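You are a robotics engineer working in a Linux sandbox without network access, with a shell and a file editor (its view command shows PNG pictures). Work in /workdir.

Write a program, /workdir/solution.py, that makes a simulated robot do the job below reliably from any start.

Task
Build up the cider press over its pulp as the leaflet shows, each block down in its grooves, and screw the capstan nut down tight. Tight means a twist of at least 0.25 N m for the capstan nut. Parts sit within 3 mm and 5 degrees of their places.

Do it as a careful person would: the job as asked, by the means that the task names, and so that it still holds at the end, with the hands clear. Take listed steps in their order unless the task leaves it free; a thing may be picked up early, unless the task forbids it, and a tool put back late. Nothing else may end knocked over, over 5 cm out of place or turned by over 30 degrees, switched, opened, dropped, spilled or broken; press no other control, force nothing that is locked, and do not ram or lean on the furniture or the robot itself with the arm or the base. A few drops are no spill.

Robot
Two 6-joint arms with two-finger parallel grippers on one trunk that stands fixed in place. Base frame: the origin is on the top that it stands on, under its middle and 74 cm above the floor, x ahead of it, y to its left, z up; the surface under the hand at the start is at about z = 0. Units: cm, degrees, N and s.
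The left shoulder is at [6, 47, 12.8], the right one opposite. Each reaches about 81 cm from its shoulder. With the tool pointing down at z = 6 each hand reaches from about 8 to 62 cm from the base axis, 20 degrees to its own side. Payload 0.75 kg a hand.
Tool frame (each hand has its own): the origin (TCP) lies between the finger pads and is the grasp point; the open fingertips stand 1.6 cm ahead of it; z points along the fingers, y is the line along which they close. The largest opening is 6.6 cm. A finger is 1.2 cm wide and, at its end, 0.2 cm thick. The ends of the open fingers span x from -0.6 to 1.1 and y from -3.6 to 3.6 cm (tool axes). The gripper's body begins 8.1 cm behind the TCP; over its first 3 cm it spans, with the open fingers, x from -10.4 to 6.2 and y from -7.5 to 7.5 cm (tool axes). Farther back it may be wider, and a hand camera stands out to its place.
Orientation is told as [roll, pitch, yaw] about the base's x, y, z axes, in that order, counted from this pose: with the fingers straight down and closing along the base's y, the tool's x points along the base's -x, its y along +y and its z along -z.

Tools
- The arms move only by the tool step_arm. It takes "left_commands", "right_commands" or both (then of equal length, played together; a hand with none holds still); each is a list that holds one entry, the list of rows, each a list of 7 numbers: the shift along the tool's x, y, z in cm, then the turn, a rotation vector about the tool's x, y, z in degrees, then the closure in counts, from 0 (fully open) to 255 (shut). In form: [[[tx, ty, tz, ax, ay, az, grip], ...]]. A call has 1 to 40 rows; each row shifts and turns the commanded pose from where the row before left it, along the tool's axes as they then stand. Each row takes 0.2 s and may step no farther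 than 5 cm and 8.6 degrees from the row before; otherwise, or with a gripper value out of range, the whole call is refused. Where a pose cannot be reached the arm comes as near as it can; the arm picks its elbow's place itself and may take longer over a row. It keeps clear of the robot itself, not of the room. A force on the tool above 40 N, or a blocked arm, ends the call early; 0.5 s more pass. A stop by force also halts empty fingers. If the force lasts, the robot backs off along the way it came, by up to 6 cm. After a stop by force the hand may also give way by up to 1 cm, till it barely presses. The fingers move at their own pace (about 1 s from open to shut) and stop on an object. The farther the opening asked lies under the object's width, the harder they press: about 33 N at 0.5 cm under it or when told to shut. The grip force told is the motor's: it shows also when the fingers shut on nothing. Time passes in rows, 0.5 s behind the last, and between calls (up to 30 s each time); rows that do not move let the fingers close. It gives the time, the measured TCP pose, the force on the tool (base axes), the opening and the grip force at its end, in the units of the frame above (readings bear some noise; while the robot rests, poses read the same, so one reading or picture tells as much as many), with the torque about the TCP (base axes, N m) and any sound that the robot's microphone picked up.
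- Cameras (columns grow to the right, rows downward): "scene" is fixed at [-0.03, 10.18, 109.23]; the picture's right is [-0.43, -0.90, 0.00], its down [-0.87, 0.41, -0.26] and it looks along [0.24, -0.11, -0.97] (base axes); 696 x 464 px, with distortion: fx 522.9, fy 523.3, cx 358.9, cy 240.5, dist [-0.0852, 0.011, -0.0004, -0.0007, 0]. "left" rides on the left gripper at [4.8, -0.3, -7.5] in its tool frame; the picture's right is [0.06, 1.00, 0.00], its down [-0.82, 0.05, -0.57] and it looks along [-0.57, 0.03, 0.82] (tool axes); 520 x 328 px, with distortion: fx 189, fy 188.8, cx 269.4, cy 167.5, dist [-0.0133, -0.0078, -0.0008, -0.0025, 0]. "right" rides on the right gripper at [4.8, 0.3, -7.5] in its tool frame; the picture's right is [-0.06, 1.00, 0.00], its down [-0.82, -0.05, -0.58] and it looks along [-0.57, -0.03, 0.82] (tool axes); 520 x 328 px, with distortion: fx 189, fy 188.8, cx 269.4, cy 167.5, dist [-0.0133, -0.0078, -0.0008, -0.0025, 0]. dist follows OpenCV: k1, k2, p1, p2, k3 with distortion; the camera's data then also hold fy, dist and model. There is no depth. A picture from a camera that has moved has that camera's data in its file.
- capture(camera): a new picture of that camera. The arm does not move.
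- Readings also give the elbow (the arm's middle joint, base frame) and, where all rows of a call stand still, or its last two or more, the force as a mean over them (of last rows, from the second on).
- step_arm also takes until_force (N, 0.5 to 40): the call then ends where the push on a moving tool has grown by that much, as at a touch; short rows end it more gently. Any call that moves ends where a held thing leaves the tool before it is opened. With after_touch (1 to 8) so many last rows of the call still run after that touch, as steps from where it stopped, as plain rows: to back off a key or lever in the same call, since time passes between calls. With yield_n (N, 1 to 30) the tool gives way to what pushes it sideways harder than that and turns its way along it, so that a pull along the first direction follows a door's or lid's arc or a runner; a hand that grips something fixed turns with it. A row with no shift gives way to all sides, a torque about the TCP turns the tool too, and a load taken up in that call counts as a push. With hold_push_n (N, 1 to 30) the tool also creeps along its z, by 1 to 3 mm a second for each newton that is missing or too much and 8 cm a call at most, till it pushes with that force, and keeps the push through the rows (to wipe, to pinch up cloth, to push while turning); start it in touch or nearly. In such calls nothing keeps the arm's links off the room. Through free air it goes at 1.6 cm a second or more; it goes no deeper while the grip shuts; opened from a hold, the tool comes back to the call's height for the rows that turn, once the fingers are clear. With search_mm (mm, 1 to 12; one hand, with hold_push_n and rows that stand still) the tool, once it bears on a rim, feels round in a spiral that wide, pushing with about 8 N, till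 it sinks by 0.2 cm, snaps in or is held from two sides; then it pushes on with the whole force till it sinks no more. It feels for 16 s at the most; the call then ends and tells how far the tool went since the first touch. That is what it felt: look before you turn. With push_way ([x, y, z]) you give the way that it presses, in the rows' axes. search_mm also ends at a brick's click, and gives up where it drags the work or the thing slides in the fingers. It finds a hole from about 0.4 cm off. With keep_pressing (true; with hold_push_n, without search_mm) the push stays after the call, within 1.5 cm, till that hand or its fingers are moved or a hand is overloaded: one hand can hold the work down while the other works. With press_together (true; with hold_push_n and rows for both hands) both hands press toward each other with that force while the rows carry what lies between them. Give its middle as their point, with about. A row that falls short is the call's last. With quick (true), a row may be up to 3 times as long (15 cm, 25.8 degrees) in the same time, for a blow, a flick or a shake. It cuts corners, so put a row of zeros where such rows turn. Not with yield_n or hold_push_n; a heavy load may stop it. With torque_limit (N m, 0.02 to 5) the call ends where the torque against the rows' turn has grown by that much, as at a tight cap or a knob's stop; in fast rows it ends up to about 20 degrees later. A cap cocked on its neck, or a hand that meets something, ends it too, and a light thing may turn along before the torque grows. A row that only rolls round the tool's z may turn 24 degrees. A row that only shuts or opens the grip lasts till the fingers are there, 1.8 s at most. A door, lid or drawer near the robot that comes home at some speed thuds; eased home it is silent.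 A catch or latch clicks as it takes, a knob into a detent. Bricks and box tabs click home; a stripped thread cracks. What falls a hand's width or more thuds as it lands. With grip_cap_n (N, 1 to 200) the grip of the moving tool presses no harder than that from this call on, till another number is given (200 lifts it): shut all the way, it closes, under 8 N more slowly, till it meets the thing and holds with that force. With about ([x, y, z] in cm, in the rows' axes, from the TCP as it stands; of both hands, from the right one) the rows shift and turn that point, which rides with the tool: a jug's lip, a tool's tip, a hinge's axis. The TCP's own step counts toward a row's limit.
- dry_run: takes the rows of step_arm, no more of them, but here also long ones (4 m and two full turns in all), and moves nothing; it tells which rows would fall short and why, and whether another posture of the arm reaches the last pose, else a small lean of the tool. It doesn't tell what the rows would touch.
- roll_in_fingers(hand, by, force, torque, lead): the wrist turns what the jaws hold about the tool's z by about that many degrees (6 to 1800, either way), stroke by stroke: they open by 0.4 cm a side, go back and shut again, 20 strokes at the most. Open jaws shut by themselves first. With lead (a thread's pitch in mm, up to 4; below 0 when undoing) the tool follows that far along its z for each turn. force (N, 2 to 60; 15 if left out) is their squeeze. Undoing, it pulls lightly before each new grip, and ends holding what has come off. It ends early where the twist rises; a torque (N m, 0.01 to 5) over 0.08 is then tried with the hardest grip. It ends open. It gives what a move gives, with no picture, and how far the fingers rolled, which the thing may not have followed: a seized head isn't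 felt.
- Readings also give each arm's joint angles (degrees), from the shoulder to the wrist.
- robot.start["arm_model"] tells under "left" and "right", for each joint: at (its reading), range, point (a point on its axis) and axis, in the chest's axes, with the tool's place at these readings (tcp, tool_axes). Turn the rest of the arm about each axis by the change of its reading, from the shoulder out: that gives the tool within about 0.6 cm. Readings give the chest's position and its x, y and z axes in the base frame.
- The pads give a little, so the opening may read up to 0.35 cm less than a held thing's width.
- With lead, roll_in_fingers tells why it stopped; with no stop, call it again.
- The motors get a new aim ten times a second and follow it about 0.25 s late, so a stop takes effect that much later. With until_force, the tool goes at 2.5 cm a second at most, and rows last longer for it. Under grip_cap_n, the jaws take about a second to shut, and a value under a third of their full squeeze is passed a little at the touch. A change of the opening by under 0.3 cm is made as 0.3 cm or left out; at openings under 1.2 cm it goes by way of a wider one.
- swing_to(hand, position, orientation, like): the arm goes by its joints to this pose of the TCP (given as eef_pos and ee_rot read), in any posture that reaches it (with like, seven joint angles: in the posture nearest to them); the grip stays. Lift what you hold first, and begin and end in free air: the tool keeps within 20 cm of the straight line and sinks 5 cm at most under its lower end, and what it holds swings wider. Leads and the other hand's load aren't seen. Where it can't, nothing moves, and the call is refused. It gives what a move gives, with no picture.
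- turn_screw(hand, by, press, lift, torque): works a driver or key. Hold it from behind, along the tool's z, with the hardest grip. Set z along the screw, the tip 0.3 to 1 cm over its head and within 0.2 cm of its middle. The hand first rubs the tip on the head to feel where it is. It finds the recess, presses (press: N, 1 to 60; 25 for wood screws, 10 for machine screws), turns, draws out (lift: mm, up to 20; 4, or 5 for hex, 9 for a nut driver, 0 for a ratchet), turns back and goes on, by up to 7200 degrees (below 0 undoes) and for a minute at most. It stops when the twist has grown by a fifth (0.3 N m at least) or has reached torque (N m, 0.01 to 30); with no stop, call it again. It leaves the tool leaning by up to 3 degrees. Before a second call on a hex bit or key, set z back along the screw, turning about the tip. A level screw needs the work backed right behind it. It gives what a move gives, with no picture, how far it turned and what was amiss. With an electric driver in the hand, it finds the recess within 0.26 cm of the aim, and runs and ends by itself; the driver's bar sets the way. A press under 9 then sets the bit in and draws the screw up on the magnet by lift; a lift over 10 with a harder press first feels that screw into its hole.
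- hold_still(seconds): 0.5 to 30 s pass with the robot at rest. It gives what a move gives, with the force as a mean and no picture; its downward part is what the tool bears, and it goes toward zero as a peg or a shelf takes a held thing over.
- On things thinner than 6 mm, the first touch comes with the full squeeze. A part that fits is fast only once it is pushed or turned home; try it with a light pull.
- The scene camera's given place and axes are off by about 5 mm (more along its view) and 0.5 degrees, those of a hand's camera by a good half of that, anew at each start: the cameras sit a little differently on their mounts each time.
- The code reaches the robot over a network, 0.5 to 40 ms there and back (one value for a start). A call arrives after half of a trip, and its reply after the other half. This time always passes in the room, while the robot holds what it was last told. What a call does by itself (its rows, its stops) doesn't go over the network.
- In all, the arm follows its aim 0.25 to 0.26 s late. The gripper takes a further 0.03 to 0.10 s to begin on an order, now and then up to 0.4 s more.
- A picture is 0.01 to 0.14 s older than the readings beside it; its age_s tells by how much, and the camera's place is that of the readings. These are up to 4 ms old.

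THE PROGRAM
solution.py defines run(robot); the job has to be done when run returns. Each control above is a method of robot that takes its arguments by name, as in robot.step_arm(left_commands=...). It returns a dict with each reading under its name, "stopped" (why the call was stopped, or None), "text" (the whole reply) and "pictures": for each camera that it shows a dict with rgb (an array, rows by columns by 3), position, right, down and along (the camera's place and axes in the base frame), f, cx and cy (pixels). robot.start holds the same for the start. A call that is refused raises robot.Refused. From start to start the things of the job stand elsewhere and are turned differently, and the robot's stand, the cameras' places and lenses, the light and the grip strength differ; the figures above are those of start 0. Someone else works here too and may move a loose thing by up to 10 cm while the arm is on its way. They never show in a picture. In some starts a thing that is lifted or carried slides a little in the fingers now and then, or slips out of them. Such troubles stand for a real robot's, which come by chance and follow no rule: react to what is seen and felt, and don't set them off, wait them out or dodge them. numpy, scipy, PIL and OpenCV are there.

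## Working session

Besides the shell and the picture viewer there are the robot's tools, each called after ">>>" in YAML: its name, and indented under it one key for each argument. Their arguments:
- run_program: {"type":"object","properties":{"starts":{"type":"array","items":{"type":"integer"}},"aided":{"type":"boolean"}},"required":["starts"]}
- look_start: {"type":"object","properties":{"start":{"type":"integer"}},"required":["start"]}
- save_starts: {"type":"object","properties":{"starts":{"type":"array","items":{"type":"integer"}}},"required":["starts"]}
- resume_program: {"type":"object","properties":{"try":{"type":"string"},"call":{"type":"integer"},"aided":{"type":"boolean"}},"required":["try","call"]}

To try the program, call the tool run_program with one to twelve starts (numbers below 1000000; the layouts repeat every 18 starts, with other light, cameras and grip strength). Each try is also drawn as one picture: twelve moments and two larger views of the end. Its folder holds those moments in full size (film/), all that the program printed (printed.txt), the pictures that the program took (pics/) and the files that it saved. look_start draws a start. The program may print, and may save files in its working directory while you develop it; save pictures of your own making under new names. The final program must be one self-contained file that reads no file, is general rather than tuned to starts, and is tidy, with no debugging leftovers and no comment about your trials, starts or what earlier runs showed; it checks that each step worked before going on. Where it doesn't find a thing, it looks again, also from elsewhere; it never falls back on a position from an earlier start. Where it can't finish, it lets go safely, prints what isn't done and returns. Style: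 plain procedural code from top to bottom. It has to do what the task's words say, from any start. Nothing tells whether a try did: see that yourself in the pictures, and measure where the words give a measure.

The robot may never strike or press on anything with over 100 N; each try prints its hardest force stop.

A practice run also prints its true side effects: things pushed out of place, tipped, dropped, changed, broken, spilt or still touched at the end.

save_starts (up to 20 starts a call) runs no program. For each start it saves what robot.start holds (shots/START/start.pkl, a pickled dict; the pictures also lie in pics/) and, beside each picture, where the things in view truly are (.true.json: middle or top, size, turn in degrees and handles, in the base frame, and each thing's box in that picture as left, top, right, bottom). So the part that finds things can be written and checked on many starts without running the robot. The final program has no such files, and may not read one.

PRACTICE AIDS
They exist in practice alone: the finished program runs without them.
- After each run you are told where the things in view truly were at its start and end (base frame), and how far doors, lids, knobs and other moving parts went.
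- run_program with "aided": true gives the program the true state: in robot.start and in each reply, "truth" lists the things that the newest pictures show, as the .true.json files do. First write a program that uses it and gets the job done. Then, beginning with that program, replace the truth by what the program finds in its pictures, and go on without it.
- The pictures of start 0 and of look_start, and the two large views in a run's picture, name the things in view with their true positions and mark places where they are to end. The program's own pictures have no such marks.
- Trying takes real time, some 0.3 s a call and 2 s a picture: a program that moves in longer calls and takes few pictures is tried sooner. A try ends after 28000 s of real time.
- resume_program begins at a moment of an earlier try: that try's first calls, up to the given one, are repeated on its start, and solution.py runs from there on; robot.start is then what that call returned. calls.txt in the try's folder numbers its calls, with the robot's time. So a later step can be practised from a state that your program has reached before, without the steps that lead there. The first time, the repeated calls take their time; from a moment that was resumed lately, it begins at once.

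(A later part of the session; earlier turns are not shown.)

```bash
cd /workdir/dev; cat act.py
```

```text
from plan import *

# ---------------------------------------------------------------- moving the arms

DEAD_BAND = np.array([0.15, 0.85, 0.45, 0.2, 0.3, 0.22])    # degrees by which friction holds each joint back
TOO_LITTLE = np.array([0.05, 0.1, 0.1, 0.1, 0.1, 0.2])      # degrees that are not worth moving a joint for
SHOULDER = np.array([0, 1.0, 0, 0, 0, 0])
SHUT = 255
SPOTS = np.array([(x, y, 2.0) for x in range(-3, 64, 3) for y in range(-48, 49, 3)])    # where a lost part may lie


class Trouble(Exception):
    """A step did not work out; the job takes stock and goes on from there."""


def take_readings(job, reply):
    for arm in job['arms']:
        arm['read'] = read_tool(reply, arm['name'])
        arm['q'] = joints_for(arm, arm['read'])
        arm['opening'] = reply[arm['name'] + '_opening']
        arm['twist'] = -np.array(reply[arm['name'] + '_ft_torque']) @ arm['read'][:3, 2]
        if arm['load']:
            arm['load']['pose'] = tool(arm) @ arm['hold']


def tool(arm):
    return true_tool(arm, arm['q'])


def other(job, arm):
    return job['arms'][arm is job['arms'][0]]


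def play(job, arm, rows, **options):
    """Runs rows; gives the reason if they were stopped or fell short."""
    for batch in (rows[k:k + 40] for k in range(0, len(rows), 40)):
        reply = job['robot'].step_arm(**{arm['name'] + '_commands': [batch]}, **options)
        take_readings(job, reply)
        stopped = reply['stopped'] or next((why for key, why in reply.items() if 'out of reach' in key), None)
        for row in batch:
            arm['aim'] = arm['aim'] @ pose(row[:3], row[3:6])
        if stopped or gap(arm['aim'], arm['read'])[0] > 4:
            arm['aim'] = arm['read'] if reply['stopped'] else tool_at(arm, arm['q'] + arm['sag'])
        for one in job['arms']:
            if one['load'] and one['opening'] < one['grasp']['width'] - 0.7:
                thing, one['load'] = one['load'], None
                forget(job, thing)
                raise Trouble(f"the {thing['kind']} slipped out of the {one['name']} hand")
        if stopped:
            return stopped
    return None


def drive(job, arm, path, free=True):
    """Goes through joint angles, aiming each joint ahead by what friction and weight hold it back."""
    aims, last, side = [arm['aim']], arm['q'], np.zeros(6)
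    for q in path:
        moving = np.abs(q - last) > TOO_LITTLE
        side, last = np.where(moving, np.sign(q - last), side), np.where(moving, q, last)
        aims += straight(aims[-1], tool_at(arm, q + arm['sag'] + side * DEAD_BAND), 4.8, 8.4)
    stopped = play(job, arm, rows_between(aims + aims[-1:], arm['grip']))
    if stopped:
        raise Trouble(f"the {arm['name']} arm was stopped: {stopped}")
    if free:
        arm['sag'] = np.clip(arm['sag'] + 0.45 * np.clip(path[-1] - arm['q'], -0.9, 0.9), -1.4, 1.4)


def glide(job, arm, *poses, pace=1.0, free=True):
    """Takes the tool along straight lines through true poses."""
    marks = [tool(arm)]
    for X in poses:
        marks += straight(marks[-1], X, pace, 5.0)
    path = [joints(arm, X) for X in marks[1:]]
    if min(map(leeway, path)) < min(-6, leeway(arm['q']) - 1):
        raise Trouble(f"the {arm['name']} arm cannot reach there")
    drive(job, arm, path, free)


def line_up(job, arm, frame, P, within, free=True):
    """Brings a frame that rides with the tool to P, within so much along and about its axes.

    Small misses are made up with the shoulder and the wrist alone, since those slip in the finest steps.
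    """
    within, light = np.array(within), np.eye(6)[[1, 3, 4, 5]]
    for attempt in range(9):
        now = tool(arm) @ frame
        miss = six(inv(now) @ P) / within
        if np.abs(miss).max() < 1:
            break
        short = (P - now)[:3, 3] * (1, 1, 0.5 if P[2, 3] > now[2, 3] else 1)
        if attempt > 1 and np.linalg.norm(short) > (0.9 if attempt < 4 else 0.6):
            raise Trouble(f"the {arm['name']} hand is held back")
        effects = np.array([six(inv(now) @ true_tool(arm, arm['q'] + one) @ frame) / within for one in light]).T
        step = np.linalg.lstsq(effects, miss, rcond=None)[0]
        if np.abs(effects @ step - miss).max() > 0.8 or np.abs(step).max() > 2.5:
            glide(job, arm, P @ inv(frame), pace=0.8, free=free)
        else:
            step[0] *= abs(six(inv(now) @ P)[:3] @ now[2, :3]) > 0.7 * within[2]
            drive(job, arm, [arm['q'] + step @ light], free)


def raised(arm, q, by):
    """The posture in which the shoulder alone has raised the tool by so much."""
    return q + SHOULDER * by / ((true_tool(arm, q + SHOULDER) - true_tool(arm, q)) @ PINCH)[2, 3]


def swung(arm, frame, P, by):
    """The pose from which the shoulder alone lowers a frame that rides with the tool by so much to P."""
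    return true_tool(arm, raised(arm, joints(arm, P @ inv(frame)), by)) @ frame


def heave(job, arm, by):
    """Raises or lowers the tool with the shoulder alone, which leaves it lined up."""
    drive(job, arm, joint_line(arm, [arm['q'], raised(arm, arm['q'], by)], pace=0.4), free=False)


def draw_back(job, arm, X):
    """Takes the tool straight up and away to X, or with the shoulder alone where X is out of reach."""
    if leeway(joints(arm, X)) > -5:
        glide(job, arm, X)
    else:
        heave(job, arm, (X - tool(arm))[2, 3])


def relax(job, arm):
    """Aims the arm at where it is, so that it no longer presses on anything."""
    drive(job, arm, [arm['q']], free=False)


def counts_for(opening):
    return int(np.clip(round(SHUT * (1 - opening / 6.6)), 0, SHUT))


def set_grip(job, arm, opening):
    """Opens the fingers that far, or shuts them where the opening is 0."""
    arm['grip'] = counts_for(opening)
    play(job, arm, [[0.0] * 6 + [arm['grip']]])


def middle(thing):
    return apply(thing['pose'], SHAPES[thing['kind']]['middle'])


def round_about(spot, spread):
    """Weights for SPOTS that fall off from a spot."""
    return np.exp(-0.5 * np.sum((SPOTS - spot)[:, :2] ** 2, axis=1) / spread ** 2)


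def forget(job, thing):
    """Strikes a part off the list; it is likeliest to be found again near where it was."""
    job['things'] = [one for one in job['things'] if one is not thing]
    job['odds'] = np.maximum(job['odds'], 0.5 * round_about(middle(thing), 25)) + 5 * round_about(middle(thing), 6)


def obstacles_for(job, without=None):
    parts = [(SHAPES[thing['kind']], thing['pose']) for thing in job['things'] if thing is not without]
    return job['fixtures'] + parts + [(STANDS[kind], T) for kind, T in job['stands'].items()]


def parked(arm, outward=18):
    """A tool pose out to the side, where the arm hides nothing."""
    return pose(arm['shoulder'] * (1, 1, 0), (0, 0, outward * np.sign(arm['shoulder'][1]))) @ shift(23, 0, 30) @ TOOL_DOWN


def travel(job, arm, X, insist=True):
    """Takes the tool to a true pose by a way round everything; if there is none, the other hand gives way."""
    points, spare = gripper_skin(max(arm['opening'], 6.6 * (1 - arm['grip'] / SHUT)))
    if arm['load']:
        carried = apply(arm['hold'], skin(SHAPES[arm['load']['kind']]['solids'], 0.9))
        points, spare = np.vstack([points, carried]), np.r_[spare, np.zeros(len(carried))]
    partner = other(job, arm)
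    obstacles = obstacles_for(job, arm['load']) + arm_solids(partner, partner['q'], partner['opening'])
    way = find_way(arm, arm['q'], joints(arm, X), (points, spare), obstacles, job['dice'])
    if way:
        drive(job, arm, joint_line(arm, way, 3.0 if arm['load'] else 4.0, 7.5))
    elif insist and partner['load'] is None:
        travel(job, partner, parked(partner), False)
        travel(job, arm, X, False)
    else:
        raise Trouble(f"the {arm['name']} arm finds no free way")


# ---------------------------------------------------------------- looking with the hands' cameras

FINGER_OUTLINE = [((-1.32, 0.23, -3), (-0.1, 0, 1.6)), ((0, 0, 1.6), (0.76, 0, 1.6)), ((0.86, 0.25, 1.6), (1.85, 1.95, -3))]
IN_HAND = (0.35, 0.15, 0.35, 3, 9, 3)       # how far a load may have slid, along and about the axes of the pads
AT_REST = (0.1, 0.1, 0.03, 0.2, 0.2, 0.7)
ASTRAY = (0.5, 0.5, 0.5, 4, 4, 5)
SHOWS = 0.33                                # the least share of a thing's edges that counts as seen


def camera_skew(view, read, opening):
    """How a hand's camera sits beside its given place, told by the outline of the dark fingers in its picture."""
    share = np.linspace(0.05, 0.95, 24)[:, None]
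    lines = [((np.array(line) + (0, opening / 2, 0)) * (1, side, 1))[::side] for side in (1, -1) for line in FINGER_OUTLINE]
    points = apply(inv(view['read']) @ read, np.vstack([a + share * (b - a) for a, b in lines]))
    grey, move = cv2.GaussianBlur(view['rgb'].mean(axis=2), (0, 0), 0.7), np.zeros(6)
    for span in (16, 8, 3, 3):
        pixels = project(view, apply(pose(move[:3], move[3:]), points))
        along = unit(np.gradient(pixels.reshape(len(lines), -1, 2), axis=1).reshape(-1, 2))
        outward, steps = np.c_[along[:, 1], -along[:, 0]], np.arange(-span, span + 0.1, 0.25)
        tone = read_at(grey if span < 4 else np.log(grey + 25), pixels[:, None] + steps[:, None] * outward[:, None])
        edges = pixels + steps[np.gradient(tone, axis=1).argmax(axis=1), None] * outward

        def misses(guess):
            off = np.sum((edges - project(view, apply(pose(guess[:3], guess[3:]), points))) * outward, axis=1)
            return np.r_[off / (1 + off ** 2) ** 0.4 / 1.5, guess / 0.28]
        move = least_squares(misses, move).x
    return inv(pose(move[:3], move[3:]))


def make_arm(start, hand):
    arm = dict(read_links(start, hand), name=hand, offsets=np.zeros(6), drift=STILL, fixes=[], sag=-0.45 * SHOULDER,
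               overshoot=np.zeros(2), grip=0, load=None, aim=read_tool(start, hand))
    view = make_view(start['pictures'][hand])
    arm['skew'] = camera_skew(view, arm['aim'], start[hand + '_opening'])
    arm['mount'] = inv(arm['aim']) @ view['read'] @ arm['skew']
    return arm


def learn_drift(arm, X, sure):
    """Takes in that the tool truly is at X; the joints' offsets are fitted to all the fixes that were sure."""
    def misses(guess):
        offs = [six(inv(shift(*guess[6:]) @ tool_at(arm, q + guess[:6])) @ Y) for q, Y in arm['fixes']]
        return np.r_[(np.array(offs) / np.repeat([0.15, 0.45], 3)).ravel(), guess / np.repeat([2.5, 0.8], [6, 3])]
    if sure and all(np.abs(q - arm['q']).max() > 10 for q, _ in arm['fixes']):
        arm['fixes'] = arm['fixes'][-15:] + [(arm['q'], X)]
        arm['offsets'] = least_squares(misses, np.zeros(9), loss='soft_l1', f_scale=2, max_nfev=12).x[:6]
    T = tool_at(arm, arm['q'] + arm['offsets'])
    arm['drift'] = X @ inv(T)
    arm['drift'][:3, 3] = (X - T)[:3, 3]


def look(job, arm):
    view = make_view(job['robot'].capture(camera=arm['name'])['pictures'][arm['name']])
    arm['mount'] = inv(arm['read']) @ view['read'] @ arm['skew']
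    return dict(view, camera=arm['name'], pose=tool(arm) @ arm['mount'])


def screens_in(job, view, thing):
    """What may hide a thing's edges from a camera: (shape, pose in its frame, margin)."""
    screens = [(gripper_shape(arm['opening'] + 0.2, arm['name'] != view['camera']), tool(arm), 0.2) for arm in job['arms']]
    screens += [(SHAPES[one['kind']], one['pose'], -0.02 if one['placed'] else 0.05)
                for one in [job['press']] + job['things'] if one is not thing]
    return [(shape, inv(view['pose']) @ T, margin) for shape, T, margin in screens]


def sighting(job, view, thing, stiff, reach=None, moves=(STILL,)):
    """A thing's pose in a camera's frame, the share of its edges that showed, their number and the information."""
    case = view, SHAPES[thing['kind']], inv(view['pose']) @ thing['pose'], stiff, screens_in(job, view, thing)
    return locate(*case, reach, moves) if reach else fit(*case, spans=(3, 2, 2))


def sight(job, view, thing, stiff, reach, moves=(STILL,)):
    """Measures a thing's pose anew in one picture, and the hand that holds it by that; tells whether it showed."""
    T, share = sighting(job, view, thing, stiff, reach, moves)[:2]
    if share > SHOWS:
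        thing['pose'] = view['pose'] @ T
        for arm in job['arms']:
            if arm['load'] is thing and arm['name'] == view['camera']:
                arm['hold'] = inv(tool(arm)) @ thing['pose']
            elif arm['load'] is thing:
                learn_drift(arm, thing['pose'] @ inv(arm['hold']), False)
    return share > SHOWS


def in_hand(arm):
    """The stiffness with which a load is expected where it was held, the reach of a search, and its likely slides."""
    hold = inv(PINCH) @ arm['hold']
    return stiffness(IN_HAND, hold), 1.0, [inv(hold) @ spin(y=a) @ hold for a in (0, -10, 10, -22, 22, -35, 35)]


def trusted(T, info):
    """The information of a sighting, less what errors common to all its edges take away."""
    away = T[:3, :3].T @ T[:3, 3]
    floor = np.diag([0.015, 0.015, 0.015, 0.12, 0.12, 0.12]) ** 2
    floor[:3, :3] += np.outer(away, away) * 0.004 ** 2
    return np.linalg.solve(np.eye(6) + info @ floor, info)


def sight_press(job, view, spread):
    """The press in a hand's picture; it is sought farther off where it does not show as expected."""
    found = sighting(job, view, job['press'], stiffness(spread), 2.5 * spread[0])
    if found[1] < 0.48 and found[2] > 150:
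        line = unit(inv(found[0])[:3, 3])
        moves = [pose(line * depth, line * roll + np.cross(line, UP) * tilt)
                 for depth in (-1.2, 0, 1.2) for roll in (-5, 0, 5) for tilt in (-4, 0, 4)]
        wider = sighting(job, view, job['press'], stiffness([1.5] * 3 + [4.5] * 3), 4.5, moves)
        if wider[1] > max(0.42, found[1] + 0.08):
            return wider, True
    return found, False


def survey(job, arms, loose=None, rough=False, turns=(0,), views=None):
    """Looks at the press with the hands' cameras; learns their drifts and where the parts on and over it are.

    loose is a part that is held or may have moved, by one of the turns too. Gives the share of its edges that
    showed, summed over the pictures.
    """
    views = views or [look(job, arm) for arm in arms]
    things = [job['press']] + [one for one in job['things'] if one['placed'] and one is not loose] + [loose] * bool(loose)
    holder = next((arm for arm in arms if loose and arm['load'] is loose), None)
    poses = [view['pose'] for view in views] + [thing['pose'] for thing in things]
    slacks = [np.repeat([1.0, 3.0], 3) * (1.5 if not arm['fixes'] else 0.5 if rough else 0.25) for arm in arms]
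    slacks += [[1e-3] * 6] + [np.array(ASTRAY) * (2, 2, 2, 5, 5, 9) if one is loose else AT_REST for one in things[1:]]
    search = in_hand(holder) if holder else (stiffness(np.array(ASTRAY) * (1, 1, 1, 1, 1, len(turns))), 1.3, [spin(z=a) for a in turns])
    for searching in (True, False):
        sightings, shares, sure = [], np.zeros((len(views), len(things))), []
        for i, view in enumerate(views):
< truncated lines 310-348 >
...e press from its own side, and how far from it."""
    side, top = np.sign(arm['shoulder'][1]), apply(job['press']['pose'], (0, 0, 2.5))
    for away in (23, 26, 29, 33):
        for around in (65, 80, 95, 110, 125):
            for height in (28, 38):
                yield eye_pose(arm, top, around * side, height, away), away


def take_post(job, arm, work=(), part=None):
    """Sends a free hand to watch the press, clear of the other's tool poses and with the part (kind, pose) in view."""
    partner = other(job, arm)
    postures = [partner['q']] + [joints(partner, X) for X in work]
    obstacles = obstacles_for(job) + [solid for q in postures for solid in arm_solids(partner, q, 5)]
    choices = []
    for X, away in watch_poses(job, arm):
        q, eye = joints(arm, X), (X @ arm['mount'])[:3, 3]
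        if leeway(q) > 0 and arm_room(arm, q, gripper_skin(6.6), obstacles) > 1.8:
            cost = away / 10 + 0.3 * (gap(tool(arm), X)[0] > 1.5) + job['dice'].uniform(0, 0.3 * max(0, job['troubles'] - 1))
            if part:
                points = apply(inv(work[-1]) @ part[1], SHAPES[part[0]]['points'][::5])
                cost += 3 * hidden_by(gripper_shape(2), apply(inv(work[-1]), eye), points, 0.3).mean()
                cost += abs(unit(eye - part[1][:3, 3]) @ unit((work[-1] @ partner['mount'] - part[1])[:3, 3]))
            choices.append((cost, X))
    if not choices:
        raise Trouble(f"the {arm['name']} hand has no room to watch the press")
    X = min(choices, key=first)[1]
    if gap(tool(arm), X)[0] > 1.5:
        arm['grip'] = 0
        travel(job, arm, X)
        survey(job, [arm], rough=True)


def go_to_work(job, arm, X, work, part=None):
    """Takes a hand to X over the press, with the other at its post to watch."""
    partner = other(job, arm)
    take_post(job, partner, work, part)
    post = tool(partner)
    travel(job, arm, X)
    if gap(tool(partner), post)[0] > 3:
        take_post(job, partner, work, part)


# ---------------------------------------------------------------- picking up and putting in place

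UNDER = {'long block': 'half plate', 'dark block': 'long block', 'thrust bar': 'dark block'}
# how closely a part is lined up over its place, along and about its own axes
WITHIN = {'half plate': (0.07, 0.06, 0.25, 1.3, 1.3, 0.5), 'long block': (0.07, 0.05, 0.22, 1.5, 1.2, 0.4),
          'dark block': (0.06, 0.05, 0.22, 1.5, 1.2, 0.5), 'thrust bar': (0.07, 0.07, 0.25, 1.5, 1.5, 0.6),
          'collar': (0.06, 0.06, 0.25, 4, 4, 12), 'nut': (0.06, 0.06, 0.25, 1.5, 1.5, 12)}
LEAD_IN = 0.7               # how far the nut sinks onto the spindle before its thread takes


def take(job, arm, thing, grasp):
    """Shuts the fingers on a thing that the hand hovers over, after a last look from close by."""
    within, partner = np.array([0.15, 0.15, 0.18, 1.5, 2, 1.5]), other(job, arm)
    line_up(job, arm, PINCH, backed_off(thing['pose'] @ grasp['tool'], 2.5) @ PINCH, 2.2 * within)
    if not sight(job, look(job, arm), thing, stiffness([0.3] * 3 + [2] * 3), 0.8):
        if partner['load'] is None:
            forget(job, thing)
        raise Trouble(f"the {thing['kind']} is not where it was")
    tips = apply(thing['pose'] @ grasp['tool'], np.vstack(finger_pair(FINGER, grasp['opening'])))
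    sunk = max(0, (ground_at(job['board']['pose'], tips) + 0.2 - tips[:, 2]).max())
    line_up(job, arm, PINCH, shift(z=sunk) @ thing['pose'] @ grasp['tool'] @ PINCH, within, free=False)
    set_grip(job, arm, 0)
    if abs(arm['opening'] - grasp['width'] + 0.15) > 0.4:
        raise Trouble(f"the fingers shut to {arm['opening']} cm on the {thing['kind']}")
    site = inv(tool(arm)) @ thing['pose'] @ grasp['site']
    square = np.degrees(np.cross(site[:3, 1], (0, np.sign(site[1, 1]), 0)))
    arm['hold'] = pose(site[:3, 3] * (1, 0, 1), square) @ shift(*-site[:3, 3]) @ site @ inv(grasp['site'])
    arm['load'], arm['grasp'], thing['placed'], partner['load'] = thing, grasp, False, None


def regard_load(job, arm):
    """Measures how the load sits in the fingers, and which way up it is."""
    thing, view = arm['load'], look(job, arm)
    if sight(job, view, thing, *in_hand(arm)):
        shape, screens = SHAPES[thing['kind']], screens_in(job, view, thing)
        ways = [fit(view, shape, inv(view['pose']) @ T, stiffness([0.2] * 3 + [2] * 3), screens, (5, 3, 2))[0]
                for T in rolled_over(thing['kind'], thing['pose'])]
        if support(view, shape, ways[-1], screens)[0] > support(view, shape, ways[0], screens)[0] + 3:
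            thing['pose'], arm['hold'] = view['pose'] @ ways[-1], arm['mount'] @ ways[-1]


def placed(job, kind):
    return [thing for thing in job['things'] if thing['placed'] and thing['kind'] == kind]


def place_of(job, kind, side):
    """Where a part belongs in the press as the leaflet shows it."""
    aside = {'half plate': spin(z=90 - 90 * side), 'long block': shift(y=side * GROOVE),
             'dark block': shift(x=side * GROOVE) @ spin(z=90)}.get(kind, STILL)
    return job['press']['pose'] @ shift(z=LEVEL[kind]) @ aside


def seat(job, kind, side):
    """Where a part goes down into the grooves of the parts under it, as those lie."""
    if kind not in UNDER:
        return place_of(job, kind, side)
    level = job['press']['pose'] @ shift(z=LEVEL[kind])
    outward = {'long block': (0, side, 0), 'dark block': (side, 0, 0), 'thrust bar': (0, 0, 0)}[kind]
    ends = []
    for under in placed(job, UNDER[kind]):
        T = inv(level) @ under['pose']
        slot = GROOVE * (np.round(outward @ T[:3, :3]) + (kind == 'long block', 0, 0))
        end, due = apply(T, slot) * (1, 1, 0), np.round(apply(T, slot) / GROOVE) * (GROOVE, GROOVE, 0)
        ends.append(end + np.clip(due - end, -0.05, 0.05))
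    along = unit(ends[0] - ends[1])
    return level @ pose((ends[0] - along * (ends[0] @ along)) * (kind != 'thrust bar'), (0, 0, heading(along)))


def goals_for(job, kind):
    """The ways down into a kind's free places: a pose over the press, then pairs of poses before and after it enters."""
    top = SPINDLE_TOP - LEVEL[kind]
    heights = {'half plate': [3.5, 1.6, 0], 'long block': [3.5, 1.0, 0], 'dark block': [2.7, 1.05, 0],
               'thrust bar': [top + 1.8, top + 0.5, top - 0.8, 1.05, 0], 'collar': [top + 1.8, top + 0.5, top - 0.7, 0.6],
               'nut': [top + 1.8, top + 0.5, top - 0.5]}[kind]
    outward = [1.2 * (kind == 'half plate')] + [0] * 4
    turns = {'half plate': [0], 'collar': range(0, 360, 15), 'nut': range(0, 360, 15)}.get(kind, [0, 180])
    seats = [seat(job, kind, side) for side in (1, -1)[:COUNT[kind]]]
    return [[S @ spin(z=a) @ shift(x, 0, z) for x, z in zip(outward, heights)] for S in seats for a in turns
            if all(np.linalg.norm(middle(one) - apply(S, SHAPES[kind]['middle'])) > 3 for one in placed(job, kind))]


def misfit(thing, P):
    """How far a part lies beside P, and how far it stands over it: by its highest corner, or a ring by its middle."""
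    shape, T = SHAPES[thing['kind']], inv(P) @ thing['pose']
    marks = shape['middle'][None] if thing['kind'] in ('collar', 'nut') else shape['corners']
    return np.linalg.norm((apply(T, shape['middle']) - shape['middle'])[:2]), (apply(T, marks) - marks)[:, 2].max()


def get_ready(job, arm, goal, stage):
    """Lines the load up for a stage of its way down; gives that way anew, as the parts under it are seen to lie."""
    kind = arm['load']['kind']
    goal = min(goals_for(job, kind), key=lambda one: sum(gap(one[-1], goal[-1])))
    entry = 0.75 if goal[stage + 1][2, 3] > job['press']['pose'][2, 3] + SPINDLE_TOP - 1 else 0.25
    landing = shift(*-arm['overshoot'], entry) @ goal[stage + 1]
    ready = swung(arm, arm['hold'], landing, (goal[stage] - goal[stage + 1])[2, 3] - entry)
    threaded = stage > 1
    line_up(job, arm, arm['hold'], ready, WITHIN[kind] + np.array([0.15, 0.15, 0, 0, 0, 0]) * threaded, not threaded)
    return goal


def insert(job, arm, goal):
    """Brings the load over its place, lines it up by sight and lowers it, trying again where it lands on an edge."""
    thing, both = arm['load'], [arm, other(job, arm)]
    kind = thing['kind']
    go_to_work(job, arm, goal[0] @ inv(arm['hold']), [P @ inv(arm['hold']) for P in goal], (kind, goal[-1]))
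    survey(job, both, thing, rough=True)
    for stage in range(1, len(goal) - 1, 2):
        get_ready(job, arm, goal, stage)
        survey(job, both, thing)
        for attempt in range(10):
            goal = get_ready(job, arm, goal, stage)
            heave(job, arm, (goal[stage + 1] - thing['pose'])[2, 3] - 0.03)
            survey(job, both, thing)
            beside, over = misfit(thing, goal[stage + 1])
            job['notes'].append('%.2f/%.2f' % (beside, over))
            if COUNT[kind] == 2:
                arm['overshoot'] = arm['overshoot'] + 0.3 * np.clip((thing['pose'] - goal[-1])[:2, 3], -0.15, 0.15)
            if over < 0.3 and beside < (0.09 + 0.02 * attempt if kind in BLOCKS else 0.13 + 0.02 * attempt if COUNT[kind] == 2 else 0.25):
                break
            heave(job, arm, max(0.5, (goal[stage] - thing['pose'])[2, 3]))
        else:
            raise Trouble(f'the {kind} does not go in')
    if kind == 'collar':
        glide(job, arm, shift(*(goal[-1] - thing['pose'])[:3, 3]) @ tool(arm), pace=0.5, free=False)


def set_down(job, arm, goal):
    """Puts the load on the board, lowering it until the hand no longer follows."""
    travel(job, arm, goal[0] @ inv(arm['hold']))
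    regard_load(job, arm)
    P = min(rolled_over(arm['load']['kind'], goal[-1]), key=lambda T: gap(T, arm['load']['pose'])[1])
    line_up(job, arm, arm['hold'], swung(arm, arm['hold'], P, 1.3), (0.4, 0.4, 0.4, 1.2, 1.2, 1.2))
    heave(job, arm, (P - arm['load']['pose'])[2, 3])
    for _ in range(4):
        before = tool(arm)[2, 3]
        heave(job, arm, -0.5)
        if before - tool(arm)[2, 3] < 0.2:
            break


def let_go(job, arm):
    """Opens the fingers round what they hold and draws them back."""
    relax(job, arm)
    arm['load'] = None
    set_grip(job, arm, arm['grasp']['width'] + 1.0)
    draw_back(job, arm, backed_off(tool(arm), 4.5))


def pass_over(job, giver, grasp, M):
    """Holds the load out at M, where the other hand finds it and takes it over."""
    taker, thing = other(job, giver), giver['load']
    travel(job, giver, M @ inv(giver['hold']))
    sight(job, look(job, giver), thing, *in_hand(giver))
    taker['grip'] = counts_for(grasp['opening'])
    travel(job, taker, backed_off(thing['pose'] @ grasp['tool'], 7))
    if not sight(job, look(job, taker), thing, stiffness([1] * 3 + [3] * 3), 3):
        raise Trouble(f"the {taker['name']} hand does not see the {thing['kind']} in the other")
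    take(job, taker, thing, grasp)
    let_go(job, giver)
    regard_load(job, taker)


# ---------------------------------------------------------------- screwing the nut down

KEY = shift(z=1.0)          # on the axis that the wrist rolls about, level with the pads
KEY_WIDE, KEY_SNUG = 4.3, 3.9       # the opening for going between the wings, and for turning them
KEY_LIFT = 3.2
KEY_PLAY = (0, -18, 18, -36, 36)    # degrees by which the nut may have turned more or less than the wrist
FIRM = 0.6                  # N m: well over the twist asked for, since the reading holds the wrist's friction too


def key_pose(job, arm, nut):
    """The pose of KEY with the fingers between the nut's wings and the wrist wound back, and how far it leans.

    Upright, the tool cannot reach the top of the spindle, so it leans toward the shoulder by as little as it can.
    """
    at = np.r_[job['press']['pose'][:2, 3], nut['pose'][2, 3] + 1.55]
    tilt = np.cross(UP, unit((arm['shoulder'] - at) * (1, 1, 0)))
    for lean in range(3, 40):
        poses = [pose(at, tilt * lean) @ spin(z=heading(nut['pose'][:3, 0]) + a) @ TOOL_DOWN for a in range(45, 360, 90)]
        postures = [joints(arm, P @ inv(KEY)) for P in poses]
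        choices = [(q[5], P) for q, P in zip(postures, poses) if leeway(q) > 1 and q[2] > 28]
        if choices:
            return min(choices, key=first)[1], lean
    return None, np.inf


def set_key(job, arm, nut):
    """From over the nut, winds the wrist back and lowers the fingers between the wings."""
    for _ in range(4):
        lifted = raised(arm, joints(arm, key_pose(job, arm, nut)[0] @ inv(KEY)), KEY_LIFT)
        drive(job, arm, joint_line(arm, [arm['q'], lifted], turn=8))
        if not survey(job, [arm, other(job, arm)], nut, turns=KEY_PLAY):
            raise Trouble('the nut does not show on the spindle')
        P = key_pose(job, arm, nut)[0]
        line_up(job, arm, KEY, swung(arm, KEY, P, KEY_LIFT), (0.15, 0.15, 0.45, 2.5, 2.5, 3))
        heave(job, arm, (P - tool(arm) @ KEY)[2, 3] + 0.25)
        if abs((P - tool(arm) @ KEY)[2, 3]) > 0.3:
            heave(job, arm, np.clip((P - tool(arm) @ KEY)[2, 3], -0.7, 0.7))
        if (tool(arm) @ KEY - P)[2, 3] < 0.45:
            line_up(job, arm, KEY, P, (0.25, 0.25, 0.5, 4, 4, 5), free=False)
            return set_grip(job, arm, KEY_SNUG)
        heave(job, arm, KEY_LIFT - (tool(arm) @ KEY - P)[2, 3])
    raise Trouble("the fingers do not go between the nut's wings")


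def roll(job, arm, nut, by, step, **options):
    """Rolls the wrist, and the nut with it; gives the reason if it was stopped."""
    before, count = arm['q'][5], int(np.ceil(abs(by) / step))
    stopped = play(job, arm, [[0.0] * 5 + [float(by / count), arm['grip']]] * count, **options)
    if by > 0:
        nut['pose'] = nut['pose'] @ spin(z=before - arm['q'][5])
    return stopped


def screw_down(job, nut):
    """Turns the nut down stroke by stroke, the fingers as a key between its wings, until it is tight."""
    arm = min(job['arms'], key=lambda one: key_pose(job, one, nut)[1])
    P = key_pose(job, arm, nut)[0]
    if P is None:
        raise Trouble('the nut is out of reach')
    arm['grip'] = counts_for(KEY_WIDE)
    go_to_work(job, arm, swung(arm, KEY, P, KEY_LIFT) @ inv(KEY), [P @ spin(z=a) @ inv(KEY) for a in range(270, -1, -45)])
    survey(job, [arm], rough=True)
    for _ in range(16):
        set_key(job, arm, nut)
        if roll(job, arm, nut, 160 - arm['q'][5], 8, torque_limit=0.15):
            for _ in range(13):
                astray = np.hypot(*(tool(arm) @ KEY - job['press']['pose'])[:2, 3])
                if arm['twist'] < FIRM and arm['q'][5] < 168 and astray < 0.8:
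                    roll(job, arm, nut, 3, 3)
        twist, arm['grip'] = arm['twist'], counts_for(KEY_WIDE)
        roll(job, arm, nut, -6 - 6 * max(twist, 0), 8)
        heave(job, arm, KEY_LIFT + (key_pose(job, arm, nut)[0] - tool(arm) @ KEY)[2, 3])
        job['notes'].append('%.2f/%.2f' % (misfit(nut, place_of(job, 'nut', 1))[1], twist))
        if twist >= FIRM and survey(job, job['arms'], nut, turns=KEY_PLAY) and misfit(nut, place_of(job, 'nut', 1))[1] < 0.22:
            return twist
    raise Trouble('the nut does not come down tight')
```

```bash
cd /workdir/dev; sed -n 308,350p act.py; cat job.py
```

```text
        sightings, shares, sure = [], np.zeros((len(views), len(things))), []
        for i, view in enumerate(views):
            for k, thing in enumerate(things):
                if not searching:
                    found = sighting(job, view, thing, stiffness([0.2] * 3 + [1.5] * 3))
                elif k == 0:
                    found, far = sight_press(job, view, slacks[i])
                    slacks[i] = slacks[i] * (1 + 5 * far)
                elif thing is loose:
                    found = sighting(job, view, thing, *search)
                elif thing['kind'] == 'thrust bar' and not shares[i, 0]:
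                    found = sighting(job, view, thing, stiffness(slacks[i]), 2.5 * slacks[i][0])
                else:
                    continue
                if found[1] > SHOWS and found[2] > (150 if searching and k == 0 else 20):
                    sightings.append((i, len(views) + k, found[0], trusted(found[0], found[3])))
                    shares[i, k] = found[1]
                sure += [found[1] > 0.48 and found[2] > 250] * (k == 0)
        if holder:
            sightings.append((arms.index(holder), len(poses) - 1, inv(holder['mount']) @ holder['hold'], search[0]))
        best = reconcile(poses, slacks, sightings)
        for thing, T in zip(things[1:], best[len(views) + 1:]):
            thing['pose'] = T
        for arm, view, T, fix in zip(arms, views, best, sure):
            view['pose'] = T
            learn_drift(arm, T @ inv(arm['mount']), fix and not searching)
    if holder:
        holder['hold'] = inv(tool(holder)) @ loose['pose']
    if not shares[:, 0].any():
        raise Trouble('the press does not show')
    return shares[:, -1].sum()


def eye_pose(arm, target, around, height, away, aside=20):
    """The tool's pose whose camera looks at a point from a bearing, an elevation and a distance, past the fingertips."""
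    line = pose(target, (0, 0, around - 180)) @ spin(y=height - 90) @ shift(z=away)
    return line @ spin(y=aside) @ TOOL_DOWN @ shift(*-arm['mount'][:3, 3])


def watch_poses(job, arm):
    """Where a hand can look at the top of the press from its own side, and how far from it."""
    side, top = np.sign(arm['shoulder'][1]), apply(job['press']['pose'], (0, 0, 2.5))
    for away in (23, 26, 29, 33):
from act import *

# ---------------------------------------------------------------- keeping track of the loose parts

UPPER_ARM = make_shape([box(-6, 7, -5, 5, -33, 5)], unseen=1)
TABLE = (30, 0, 2), (33, 55, 7)     # the middle and half the size of the space that is searched from overhead
STRAYING = 49                       # along the board from its middle: what lies farther off is none of the kit


def loose(job, kind=None):
    return [thing for thing in job['things'] if not thing['placed'] and kind in (None, thing['kind'])]


def wanted(job):
    """The kinds of parts that the press still lacks, in their order."""
    return [kind for kind in LEVEL if len(placed(job, kind)) < COUNT[kind]]


def astray(job):
    """The parts that lie on the press, but not in their places."""
    return [thing for thing in loose(job) if middle(thing)[2] > RIM - 1 and np.hypot(*(middle(thing) - summit(job))[:2]) < 11]


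def summit(job):
    """The middle of a part that would lie on top of what has been built."""
    return apply(job['press']['pose'], (0, 0, LEVEL[wanted(job)[0]] + 1.5))


def hiding_places(job):
    """SPOTS, with those under the press raised onto what has been built on it."""
    return SPOTS + np.outer(np.hypot(*(SPOTS - summit(job))[:, :2].T) < 8, (summit(job) - SPOTS[0]) * UP)


def park(job, outward=18):
    for arm in job['arms']:
        travel(job, arm, parked(arm, outward))


def look_down(job):
    """A picture from the scene's camera."""
    view = make_view(job['robot'].capture(camera='scene')['pictures']['scene'])
    return dict(view, camera='scene', pose=job.get('overhead', view['pose']))


def find_press(job):
    """Finds the board, the press and the leaflet, with the arms first here and then there."""
    for outward, camera in ((18, None), (70, None), (-35, 0), (-35, 1)):
        park(job, outward)
        view = look_down(job) if camera is None else look(job, job['arms'][camera])
        stand = find_stand(view)
        if stand:
            job['board'], job['press'] = ({'kind': kind, 'pose': T, 'placed': True} for kind, T in zip(('board', 'press'), stand))
            job['fixtures'] = list(zip((SHAPES['board'], PRESS_HULL, LEAFLET), stand)) + job['fixtures']
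            job['tint'] = board_tint(view, stand[0])
            if camera is None:
                job['overhead'] = view['pose']
            return take_stock(job, view, *TABLE)
    raise Trouble('the press is not to be seen')


def blinds(job, view):
    """What hides the table from a camera: (shape, pose in its frame, margin)."""
    solids = job['fixtures'][1:-1] + [(SHAPES[thing['kind']], thing['pose']) for thing in job['things'] if thing['placed']]
    solids = [(shape, T, -0.3) for shape, T in solids]
    for arm in job['arms']:
        if arm['name'] == view['camera']:
            solids.append((gripper_shape(arm['opening'] + 0.2, False), tool(arm), 0.2))
        else:
            elbow = forearm_frame(arm, arm['q']) @ shift(z=-arm['fore']) @ spin(y=-arm['q'][2])
            solids += [(shape, T, 0.8) for shape, T in arm_solids(arm, arm['q'], arm['opening']) + [(UPPER_ARM, elbow)]]
    return [(shape, inv(view['pose']) @ T, margin) for shape, T, margin in solids]


def overlap(one, another):
    return np.mean(depth_in(SHAPES[one['kind']], apply(inv(one['pose']) @ another['pose'], SHAPES[another['kind']]['core'])) < 0.3)


def take_stock(job, view, centre, half):
    """Brings the list of loose parts up to date from a picture of the space round a centre; gives those that it shows."""
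    board, kinds, spots = job['board']['pose'], wanted(job), hiding_places(job)
    screens, tint = blinds(job, view), board_tint(view, board, job['tint'])
    fresh, unseen = find_parts(view, kinds, board, np.array(centre), half, tint, screens), []
    if (job['troubles'] or job['looks']) and kinds[0] in BLOCKS + ('nut',) and centre[2] < RIM:
        fresh += find_upended(view, kinds[0], board, centre, half, tint, screens)
    for thing in loose(job):
        clear = in_sight(view, apply(thing['pose'], SHAPES[thing['kind']]['core']), screens)[1].mean()
        clear *= (np.abs(middle(thing) - centre) < half).all()
        again = clear > 0.45 and examine(view, thing['kind'], [thing['pose']], tint, screens)
        if clear > 0.7 or again and again['score'] > FOUND:
            fresh.append(dict(again, score=again['score'] + 0.05))
        else:
            unseen.append(thing)
    kept = [thing for thing in job['things'] if thing['placed']]
    for thing in sorted(fresh + unseen, key=lambda one: -one['score'] - 0.05 * any(one is new for new in fresh)):
        if (thing['score'] > FOUND and abs(apply(inv(board), middle(thing))[1]) < STRAYING
                and sum(one['kind'] == thing['kind'] for one in kept) < COUNT[thing['kind']]
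                and all(max(overlap(one, thing), overlap(thing, one)) < 0.25 for one in kept)):
            kept.append(thing)
    job['things'] = kept
    job['odds'] = job['odds'] * (1 - 0.75 * in_sight(view, spots, screens)[1] * (np.abs(spots - centre) < half).all(axis=1))
    for thing in loose(job, 'thrust bar') + loose(job, 'collar'):
        foot = np.r_[middle(thing)[:2], ground_at(board, middle(thing))]
        job['stands'].setdefault(thing['kind'], pose(foot, (0, 0, heading(thing['pose'][:3, 0]))))
    return [thing for thing in kept if any(thing is new for new in fresh)]


def look_about(job, arm, centre, reach):
    """Takes stock with a hand's camera, whose pose is first mended by the edges of the board and the press."""
    view, things = look(job, arm), [job['board'], job['press']]
    slack, sightings = np.repeat([0.7, 1.5], 3), []
    for k, thing in enumerate(things):
        T, share, count, info = sighting(job, view, thing, stiffness(slack, inv(view['pose']) @ thing['pose']), 3)
        if share > 0.45 and count > (25, 150)[k]:
            sightings.append((0, k + 1, T, trusted(T, info)))
    view['pose'] = reconcile([view['pose']] + [thing['pose'] for thing in things], [slack] + [[0.1] * 6] * 2, sightings)[0]
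    learn_drift(arm, view['pose'] @ inv(arm['mount']), False)
    return take_stock(job, view, centre, (reach, reach, 7))


def make_way(job, arm, work):
    """Sends the other hand off if it is near tool poses that this one needs."""
    partner = other(job, arm)
    solids = [solid for X in work for solid in arm_solids(arm, joints(arm, X), 6.6)]
    if arm_room(partner, partner['q'], gripper_skin(6.6), solids) < 2.4:
        take_post(job, partner, work)


def look_over(job, spot):
    """Looks down at a spot with the hand on that side."""
    arm, obstacles = job['arms'][int(spot[1] < 0)], obstacles_for(job)
    bearing, arm['grip'] = heading(arm['shoulder'] - spot), 0
    poses = [eye_pose(arm, spot, bearing + around, height, away, 14) for away in (30, 36) for height in (75, 62, 50)
             for around in job['dice'].uniform(-60, 60, 4)]
    costs = [poses_cost(arm, [shift(z=-3) @ X], 6.6, obstacles) + 0.02 * k for k, X in enumerate(poses)]
    if min(costs) < np.inf:
        make_way(job, arm, [poses[np.argmin(costs)]])
        travel(job, arm, poses[np.argmin(costs)])
        look_about(job, arm, spot, 17)


def seek(job, kind):
    """Looks for a part with the hands, each time where it is likeliest to lie, and now and then from overhead."""
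    spots = hiding_places(job)
    bare = distances(spots, job['fixtures']) > 0.2
    for _ in range(12):
        job['looks'] += 1
        if job['looks'] % 5 == 2:
            park(job, 18 if job['looks'] % 2 == 0 else 60)
            take_stock(job, look_down(job), *TABLE)
        else:
            covers = np.array([round_about(spot, 6) * bare * (spots[:, 2] == spot[2]) for spot in spots[bare]])
            best = np.argmax(covers @ job['odds'])
            job['odds'] = job['odds'] * (1 - 0.6 * covers[best])
            look_over(job, spots[bare][best])
        if loose(job, kind):
            return
    raise Trouble(f'no {kind} is to be seen')


# ---------------------------------------------------------------- the job


def resting_goals(job, thing, turn):
    """Ways to bring a part, turned so and with any heading, just over a free patch of the board."""
    kind, board = thing['kind'], job['board']['pose']
    obstacles, body, poses = obstacles_for(job, thing)[1:], skin(SHAPES[kind]['solids'], 1.5), []
    for side in np.array([1, -1]) * np.sign(middle(thing)[1] + 1e-6):
        spots = apply(board, [(x, side * y, 0.4) for x in range(-9, 10, 3) for y in range(15, 34, 3)])
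        roomiest = np.argsort(job['dice'].uniform(0, 1.5, len(spots)) - np.minimum(distances(spots, obstacles), 8))[:4]
        poses += [pose(spot, (0, 0, a)) @ stood(kind, turn) for spot in spots[roomiest] for a in range(0, 360, 30)]
    return [[shift(z=3) @ P, P] for P in poses if distances(apply(P, body), obstacles).min() > 1.0]


def press_goals(job, thing):
    """The ways into the press for a part, if it is its turn and no other part lies in the way."""
    due = thing['kind'] == wanted(job)[0] and all(one is thing for one in astray(job))
    return goals_for(job, thing['kind']) if due else []


def ways_on(job, thing):
    """The lists of goals for a part, the best first: its place in the press, a rest upright, on its side or as it lay."""
    yield press_goals(job, thing)
    for roll in (0, 90, -90) if thing['kind'] in BLOCKS else (0,):
        yield resting_goals(job, thing, spin(x=roll))
    yield resting_goals(job, thing, thing.get('lay', thing['pose']))


def choose_move(job, thing):
    """The hand and grasp for a part; the more went wrong with it, the more the grasp is left to chance."""
    kind, obstacles, places = thing['kind'], obstacles_for(job, thing), press_goals(job, thing)
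    for licence in ((0.0, [0]), (0.5, [0]), (0.7, [-16, 16])):
        choices = [dict(grasp, cost=grasp['cost'] + job['dice'].uniform(0, min(job['troubles'], 3)))
                   for grasp in grasps(kind, thing['pose'], *licence)]
        for number, goals in enumerate(ways_on(job, thing)):
            move = (number == 2 and places and best_passing(job['arms'], thing, choices, places, obstacles, job['dice'])
                    or best_move(job['arms'], thing['pose'], choices, goals, obstacles))
            if move:
                return move
    forget(job, thing)
    raise Trouble(f"no hand can take the {kind} as it lies")


def settle(job, arm, thing, fresh):
    """Levels a part that leans on nothing, and shifts the hand and all that it has just seen so that the part rests."""
    outline, board = SHAPES[thing['kind']]['points'], job['board']['pose']
    points, face = apply(thing['pose'], outline), thing['pose'][:3, :3] @ unit(np.round(thing['pose'][2, :3]))
    leans = distances(points, obstacles_for(job, thing)[1:]).min() < 0.5
    if not (leans or np.ptp(ground_at(board, points))) and angle(face, UP) < 22 and thing['kind'] != 'half plate':
        thing['pose'] = pose(middle(thing), np.degrees(np.cross(face, UP))) @ shift(*-middle(thing)) @ thing['pose']
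        points = apply(thing['pose'], outline)
    rise = (ground_at(board, points, 0.7) - points[:, 2]).max()
    if np.linalg.norm((job['stands'].get(thing['kind'], STILL) - thing['pose'])[:2, 3]) < 5:
        rise = min(rise, rise + STAND, key=abs)
    if abs(rise) < 1.5:
        arm['drift'] = shift(z=rise) @ arm['drift']
        for one in fresh:
            one['pose'] = shift(z=rise) @ one['pose']


def next_part(job):
    """The uppermost part that lies astray on the press, or else the likeliest of the kind whose turn it is."""
    if not astray(job) and not loose(job, wanted(job)[0]):
        seek(job, wanted(job)[0])
    return (max(astray(job), key=lambda one: middle(one)[2], default=None)
            or max(loose(job, wanted(job)[0]), key=lambda one: one['score'] + one.get('visited', 0)))


def approach(job):
    """Brings a hand over the next part, looking again and choosing anew until it lies as the grasp needs it."""
    for _ in range(6):
        thing = next_part(job)
        kind, (arm, grasp) = thing['kind'], choose_move(job, thing)
        X, arm['grip'] = thing['pose'] @ grasp['tool'], counts_for(grasp['opening'])
        make_way(job, arm, [backed_off(X, 7), X])
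        travel(job, arm, backed_off(X, 7))
        fresh = look_about(job, arm, middle(thing), 14)
        seen = min((one for one in fresh if one['kind'] == kind), key=lambda one: gap(one['pose'], thing['pose'])[0], default=None)
        if seen is None:
            forget(job, thing)
            continue
        settle(job, arm, seen, fresh)
        alike = (seen['pose'] @ spin(z=a) for a in range(0, 360, SYMMETRY.get(kind, 180)))
        seen.update(pose=min(alike, key=lambda T: gap(T, thing['pose'])[1]), visited=1)
        moved, turned = gap(seen['pose'], thing['pose'])
        if moved < 2.5 and turned < 17 and taking_cost(arm, seen['pose'], grasp, obstacles_for(job, seen)) < np.inf:
            return arm, seen, grasp
    raise Trouble(f'the {kind} does not lie as it seemed')


def choose_goal(job, arm, ways):
    """The number of the first list of goals that the load can reach as it is held, and the easiest goal in it.

    Where it can reach none, the goal is the place that it was taken from.
    """
    for number, goals in enumerate(ways):
        goal = best_goal(arm, inv(arm['hold']), arm['grasp']['width'], goals, obstacles_for(job, arm['load']))[1]
        if goal:
            return number, goal
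    return np.inf, [shift(z=by) @ arm['load']['lay'] for by in (3.4, 0.4)]


def check_place(job, thing, views):
    """Looks whether a part in the press is where it belongs, and books it as placed if so."""
    kind, outcomes = thing['kind'], []
    places = [place_of(job, kind, side) @ spin(z=a) for side in (1, -1) for a in range(0, 360, SYMMETRY.get(kind, 180))]
    P = min(places, key=lambda one: sum(gap(one, thing['pose'])))
    for guess in [thing['pose']] + [P] * (kind != 'nut'):
        thing['pose'] = guess
        outcomes.append((survey(job, job['arms'], thing, views=views), thing['pose']))
    share, thing['pose'] = max(outcomes, key=first)
    T, (beside, over) = inv(job['press']['pose']) @ thing['pose'], misfit(thing, P)
    job['notes'].append('-> %.2f/%.2f' % (beside, over))
    leave = 0.28 if thing['placed'] else min(0.28, (0.17 if kind in BLOCKS else 0.22) + 0.025 * job['troubles'])
    if share and kind == 'nut' and beside < 0.4 and T[2, 3] < SPINDLE_TOP - 0.3:
        thing['placed'] = True
    elif share and beside < leave and over < 0.3:
        thing.update(placed=True, pose=job['press']['pose'] @ pose((*T[:2, 3], LEVEL[kind]), (0, 0, heading(T[:3, 0]))))
    else:
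        for one in job['things']:
            one['placed'] = one['placed'] and one is not thing and LEVEL[one['kind']] <= LEVEL[kind]
        if not share:
            forget(job, thing)
            raise Trouble(f'the {kind} does not show in the press')
        raise Trouble(f'the {kind} lies {beside:.1f} cm beside and {over:.1f} cm over its place')


def inspect(job):
    """Looks whether the uppermost parts still sit in their places, and whether a lost part has come to lie on the press."""
    for arm in job['arms']:
        take_post(job, arm)
    views = [look(job, arm) for arm in job['arms']]
    for kind in [kind for kind in LEVEL if kind not in wanted(job)][-1:] + wanted(job)[:1]:
        for thing in placed(job, kind):
            check_place(job, thing, views)
    if wanted(job) and np.max(job['odds'] * (hiding_places(job)[:, 2] > RIM)) > 1.2:
        look_over(job, summit(job))


def lift(job, arm, by):
    """Raises the load by so much, or off the spindle if it is on it."""
    over = inv(job['press']['pose']) @ arm['load']['pose']
    threaded = np.hypot(*over[:2, 3]) < 1 and COUNT[arm['load']['kind']] == 1
    draw_back(job, arm, shift(z=max(by, (SPINDLE_TOP + 1.5 - over[2, 3]) * threaded)) @ tool(arm))


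def bring(job):
    """Takes the next part into the press, by way of the other hand if need be, or to where it can be taken better."""
    arm, thing, grasp = approach(job)
    take(job, arm, thing, grasp)
    job['looks'], thing['lay'] = 0, thing['pose']
    lift(job, arm, 4)
    regard_load(job, arm)
    (number, goal), places = choose_goal(job, arm, ways_on(job, thing)), press_goals(job, thing)
    meeting = number > 1 and places and best_meeting([arm, other(job, arm)], thing['kind'], inv(arm['hold']), grasp['width'],
                                                     places, obstacles_for(job, thing), job['dice'])
    if meeting:
        make_way(job, arm, [meeting[1] @ inv(arm['hold'])])
        pass_over(job, arm, *meeting)
        arm = other(job, arm)
        number, goal = choose_goal(job, arm, ways_on(job, thing))
    if number == 0:
        insert(job, arm, goal)
        let_go(job, arm)
        check_place(job, thing, [look(job, one) for one in job['arms']])
        job['troubles'] = 0
    else:
        make_way(job, arm, [P @ inv(arm['hold']) for P in goal])
        set_down(job, arm, goal)
        let_go(job, arm)


def get_clear(job, arm):
    """Frees a hand after trouble: a load is lifted clear and put on the board, empty fingers open and draw back."""
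    thing = arm['load']
    if thing is None:
        if arm['grip'] == SHUT:
            set_grip(job, arm, max(arm['opening'] + 1.2, 3))
        if arm_room(arm, arm['q'], gripper_skin(arm['opening']), obstacles_for(job)) < 1:
            draw_back(job, arm, backed_off(tool(arm), 4.5))
        return
    lift(job, arm, 2)
    goal = choose_goal(job, arm, list(ways_on(job, thing))[1:])[1]
    make_way(job, arm, [P @ inv(arm['hold']) for P in goal])
    set_down(job, arm, goal)
    let_go(job, arm)


def free_hands(job):
    for arm in sorted(job['arms'], key=lambda one: one['load'] is not None):
        get_clear(job, arm)


def next_step(job):
    """Does the next thing that the leaflet asks for; after trouble it first frees the hands and looks the press over."""
    if job['press'] is None:
        find_press(job)
        for arm in job['arms']:
            take_post(job, arm)
    elif job['troubled']:
        free_hands(job)
        inspect(job)
    job['troubled'] = False
    if wanted(job):
        bring(job)
    else:
        job['twist'] = screw_down(job, placed(job, 'nut')[0])


def new_job(robot):
    arms = [make_arm(robot.start, hand) for hand in HANDS]
    fixtures = [(MAST, STILL)] + [(ARM_BASE, shift(*arm['shoulder'][:2])) for arm in arms] + [(TRUNK, STILL)]
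    job = {'robot': robot, 'arms': arms, 'dice': np.random.default_rng(0), 'fixtures': fixtures, 'press': None, 'things': [],
           'stands': {}, 'odds': round_about((30, 0, 0), 30), 'looks': 0, 'troubles': 0, 'troubled': False, 'twist': None, 'notes': []}
    take_readings(job, robot.start)
    return job


def leave(job):
    """Empties both hands and swings them clear, after a last look at the press."""
    for _ in range(4):
        try:
            free_hands(job)
            return park(job)
        except (Trouble, job['robot'].Refused) as trouble:
            print(f'While leaving, {trouble}.')


def run(robot):
    job = new_job(robot)
    for _ in range(60):
        try:
            next_step(job)
        except (Trouble, robot.Refused) as trouble:
            print(f'Trying again, since {trouble}.')
            job['troubled'], job['troubles'] = True, job['troubles'] + 1
        if job['twist'] or job['troubles'] > 8:
            break
    leave(job)
    missing = [kind for kind in LEVEL for _ in range(COUNT[kind] - len(placed(job, kind)))]
    if job['twist']:
        print(f"The press is built up and the nut is tight ({job['twist']:.2f} N m).")
    else:
        print('Not done:', ', '.join([f'a {kind} is not in its place' for kind in missing] + ['the nut is not tight']) + '.')
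```

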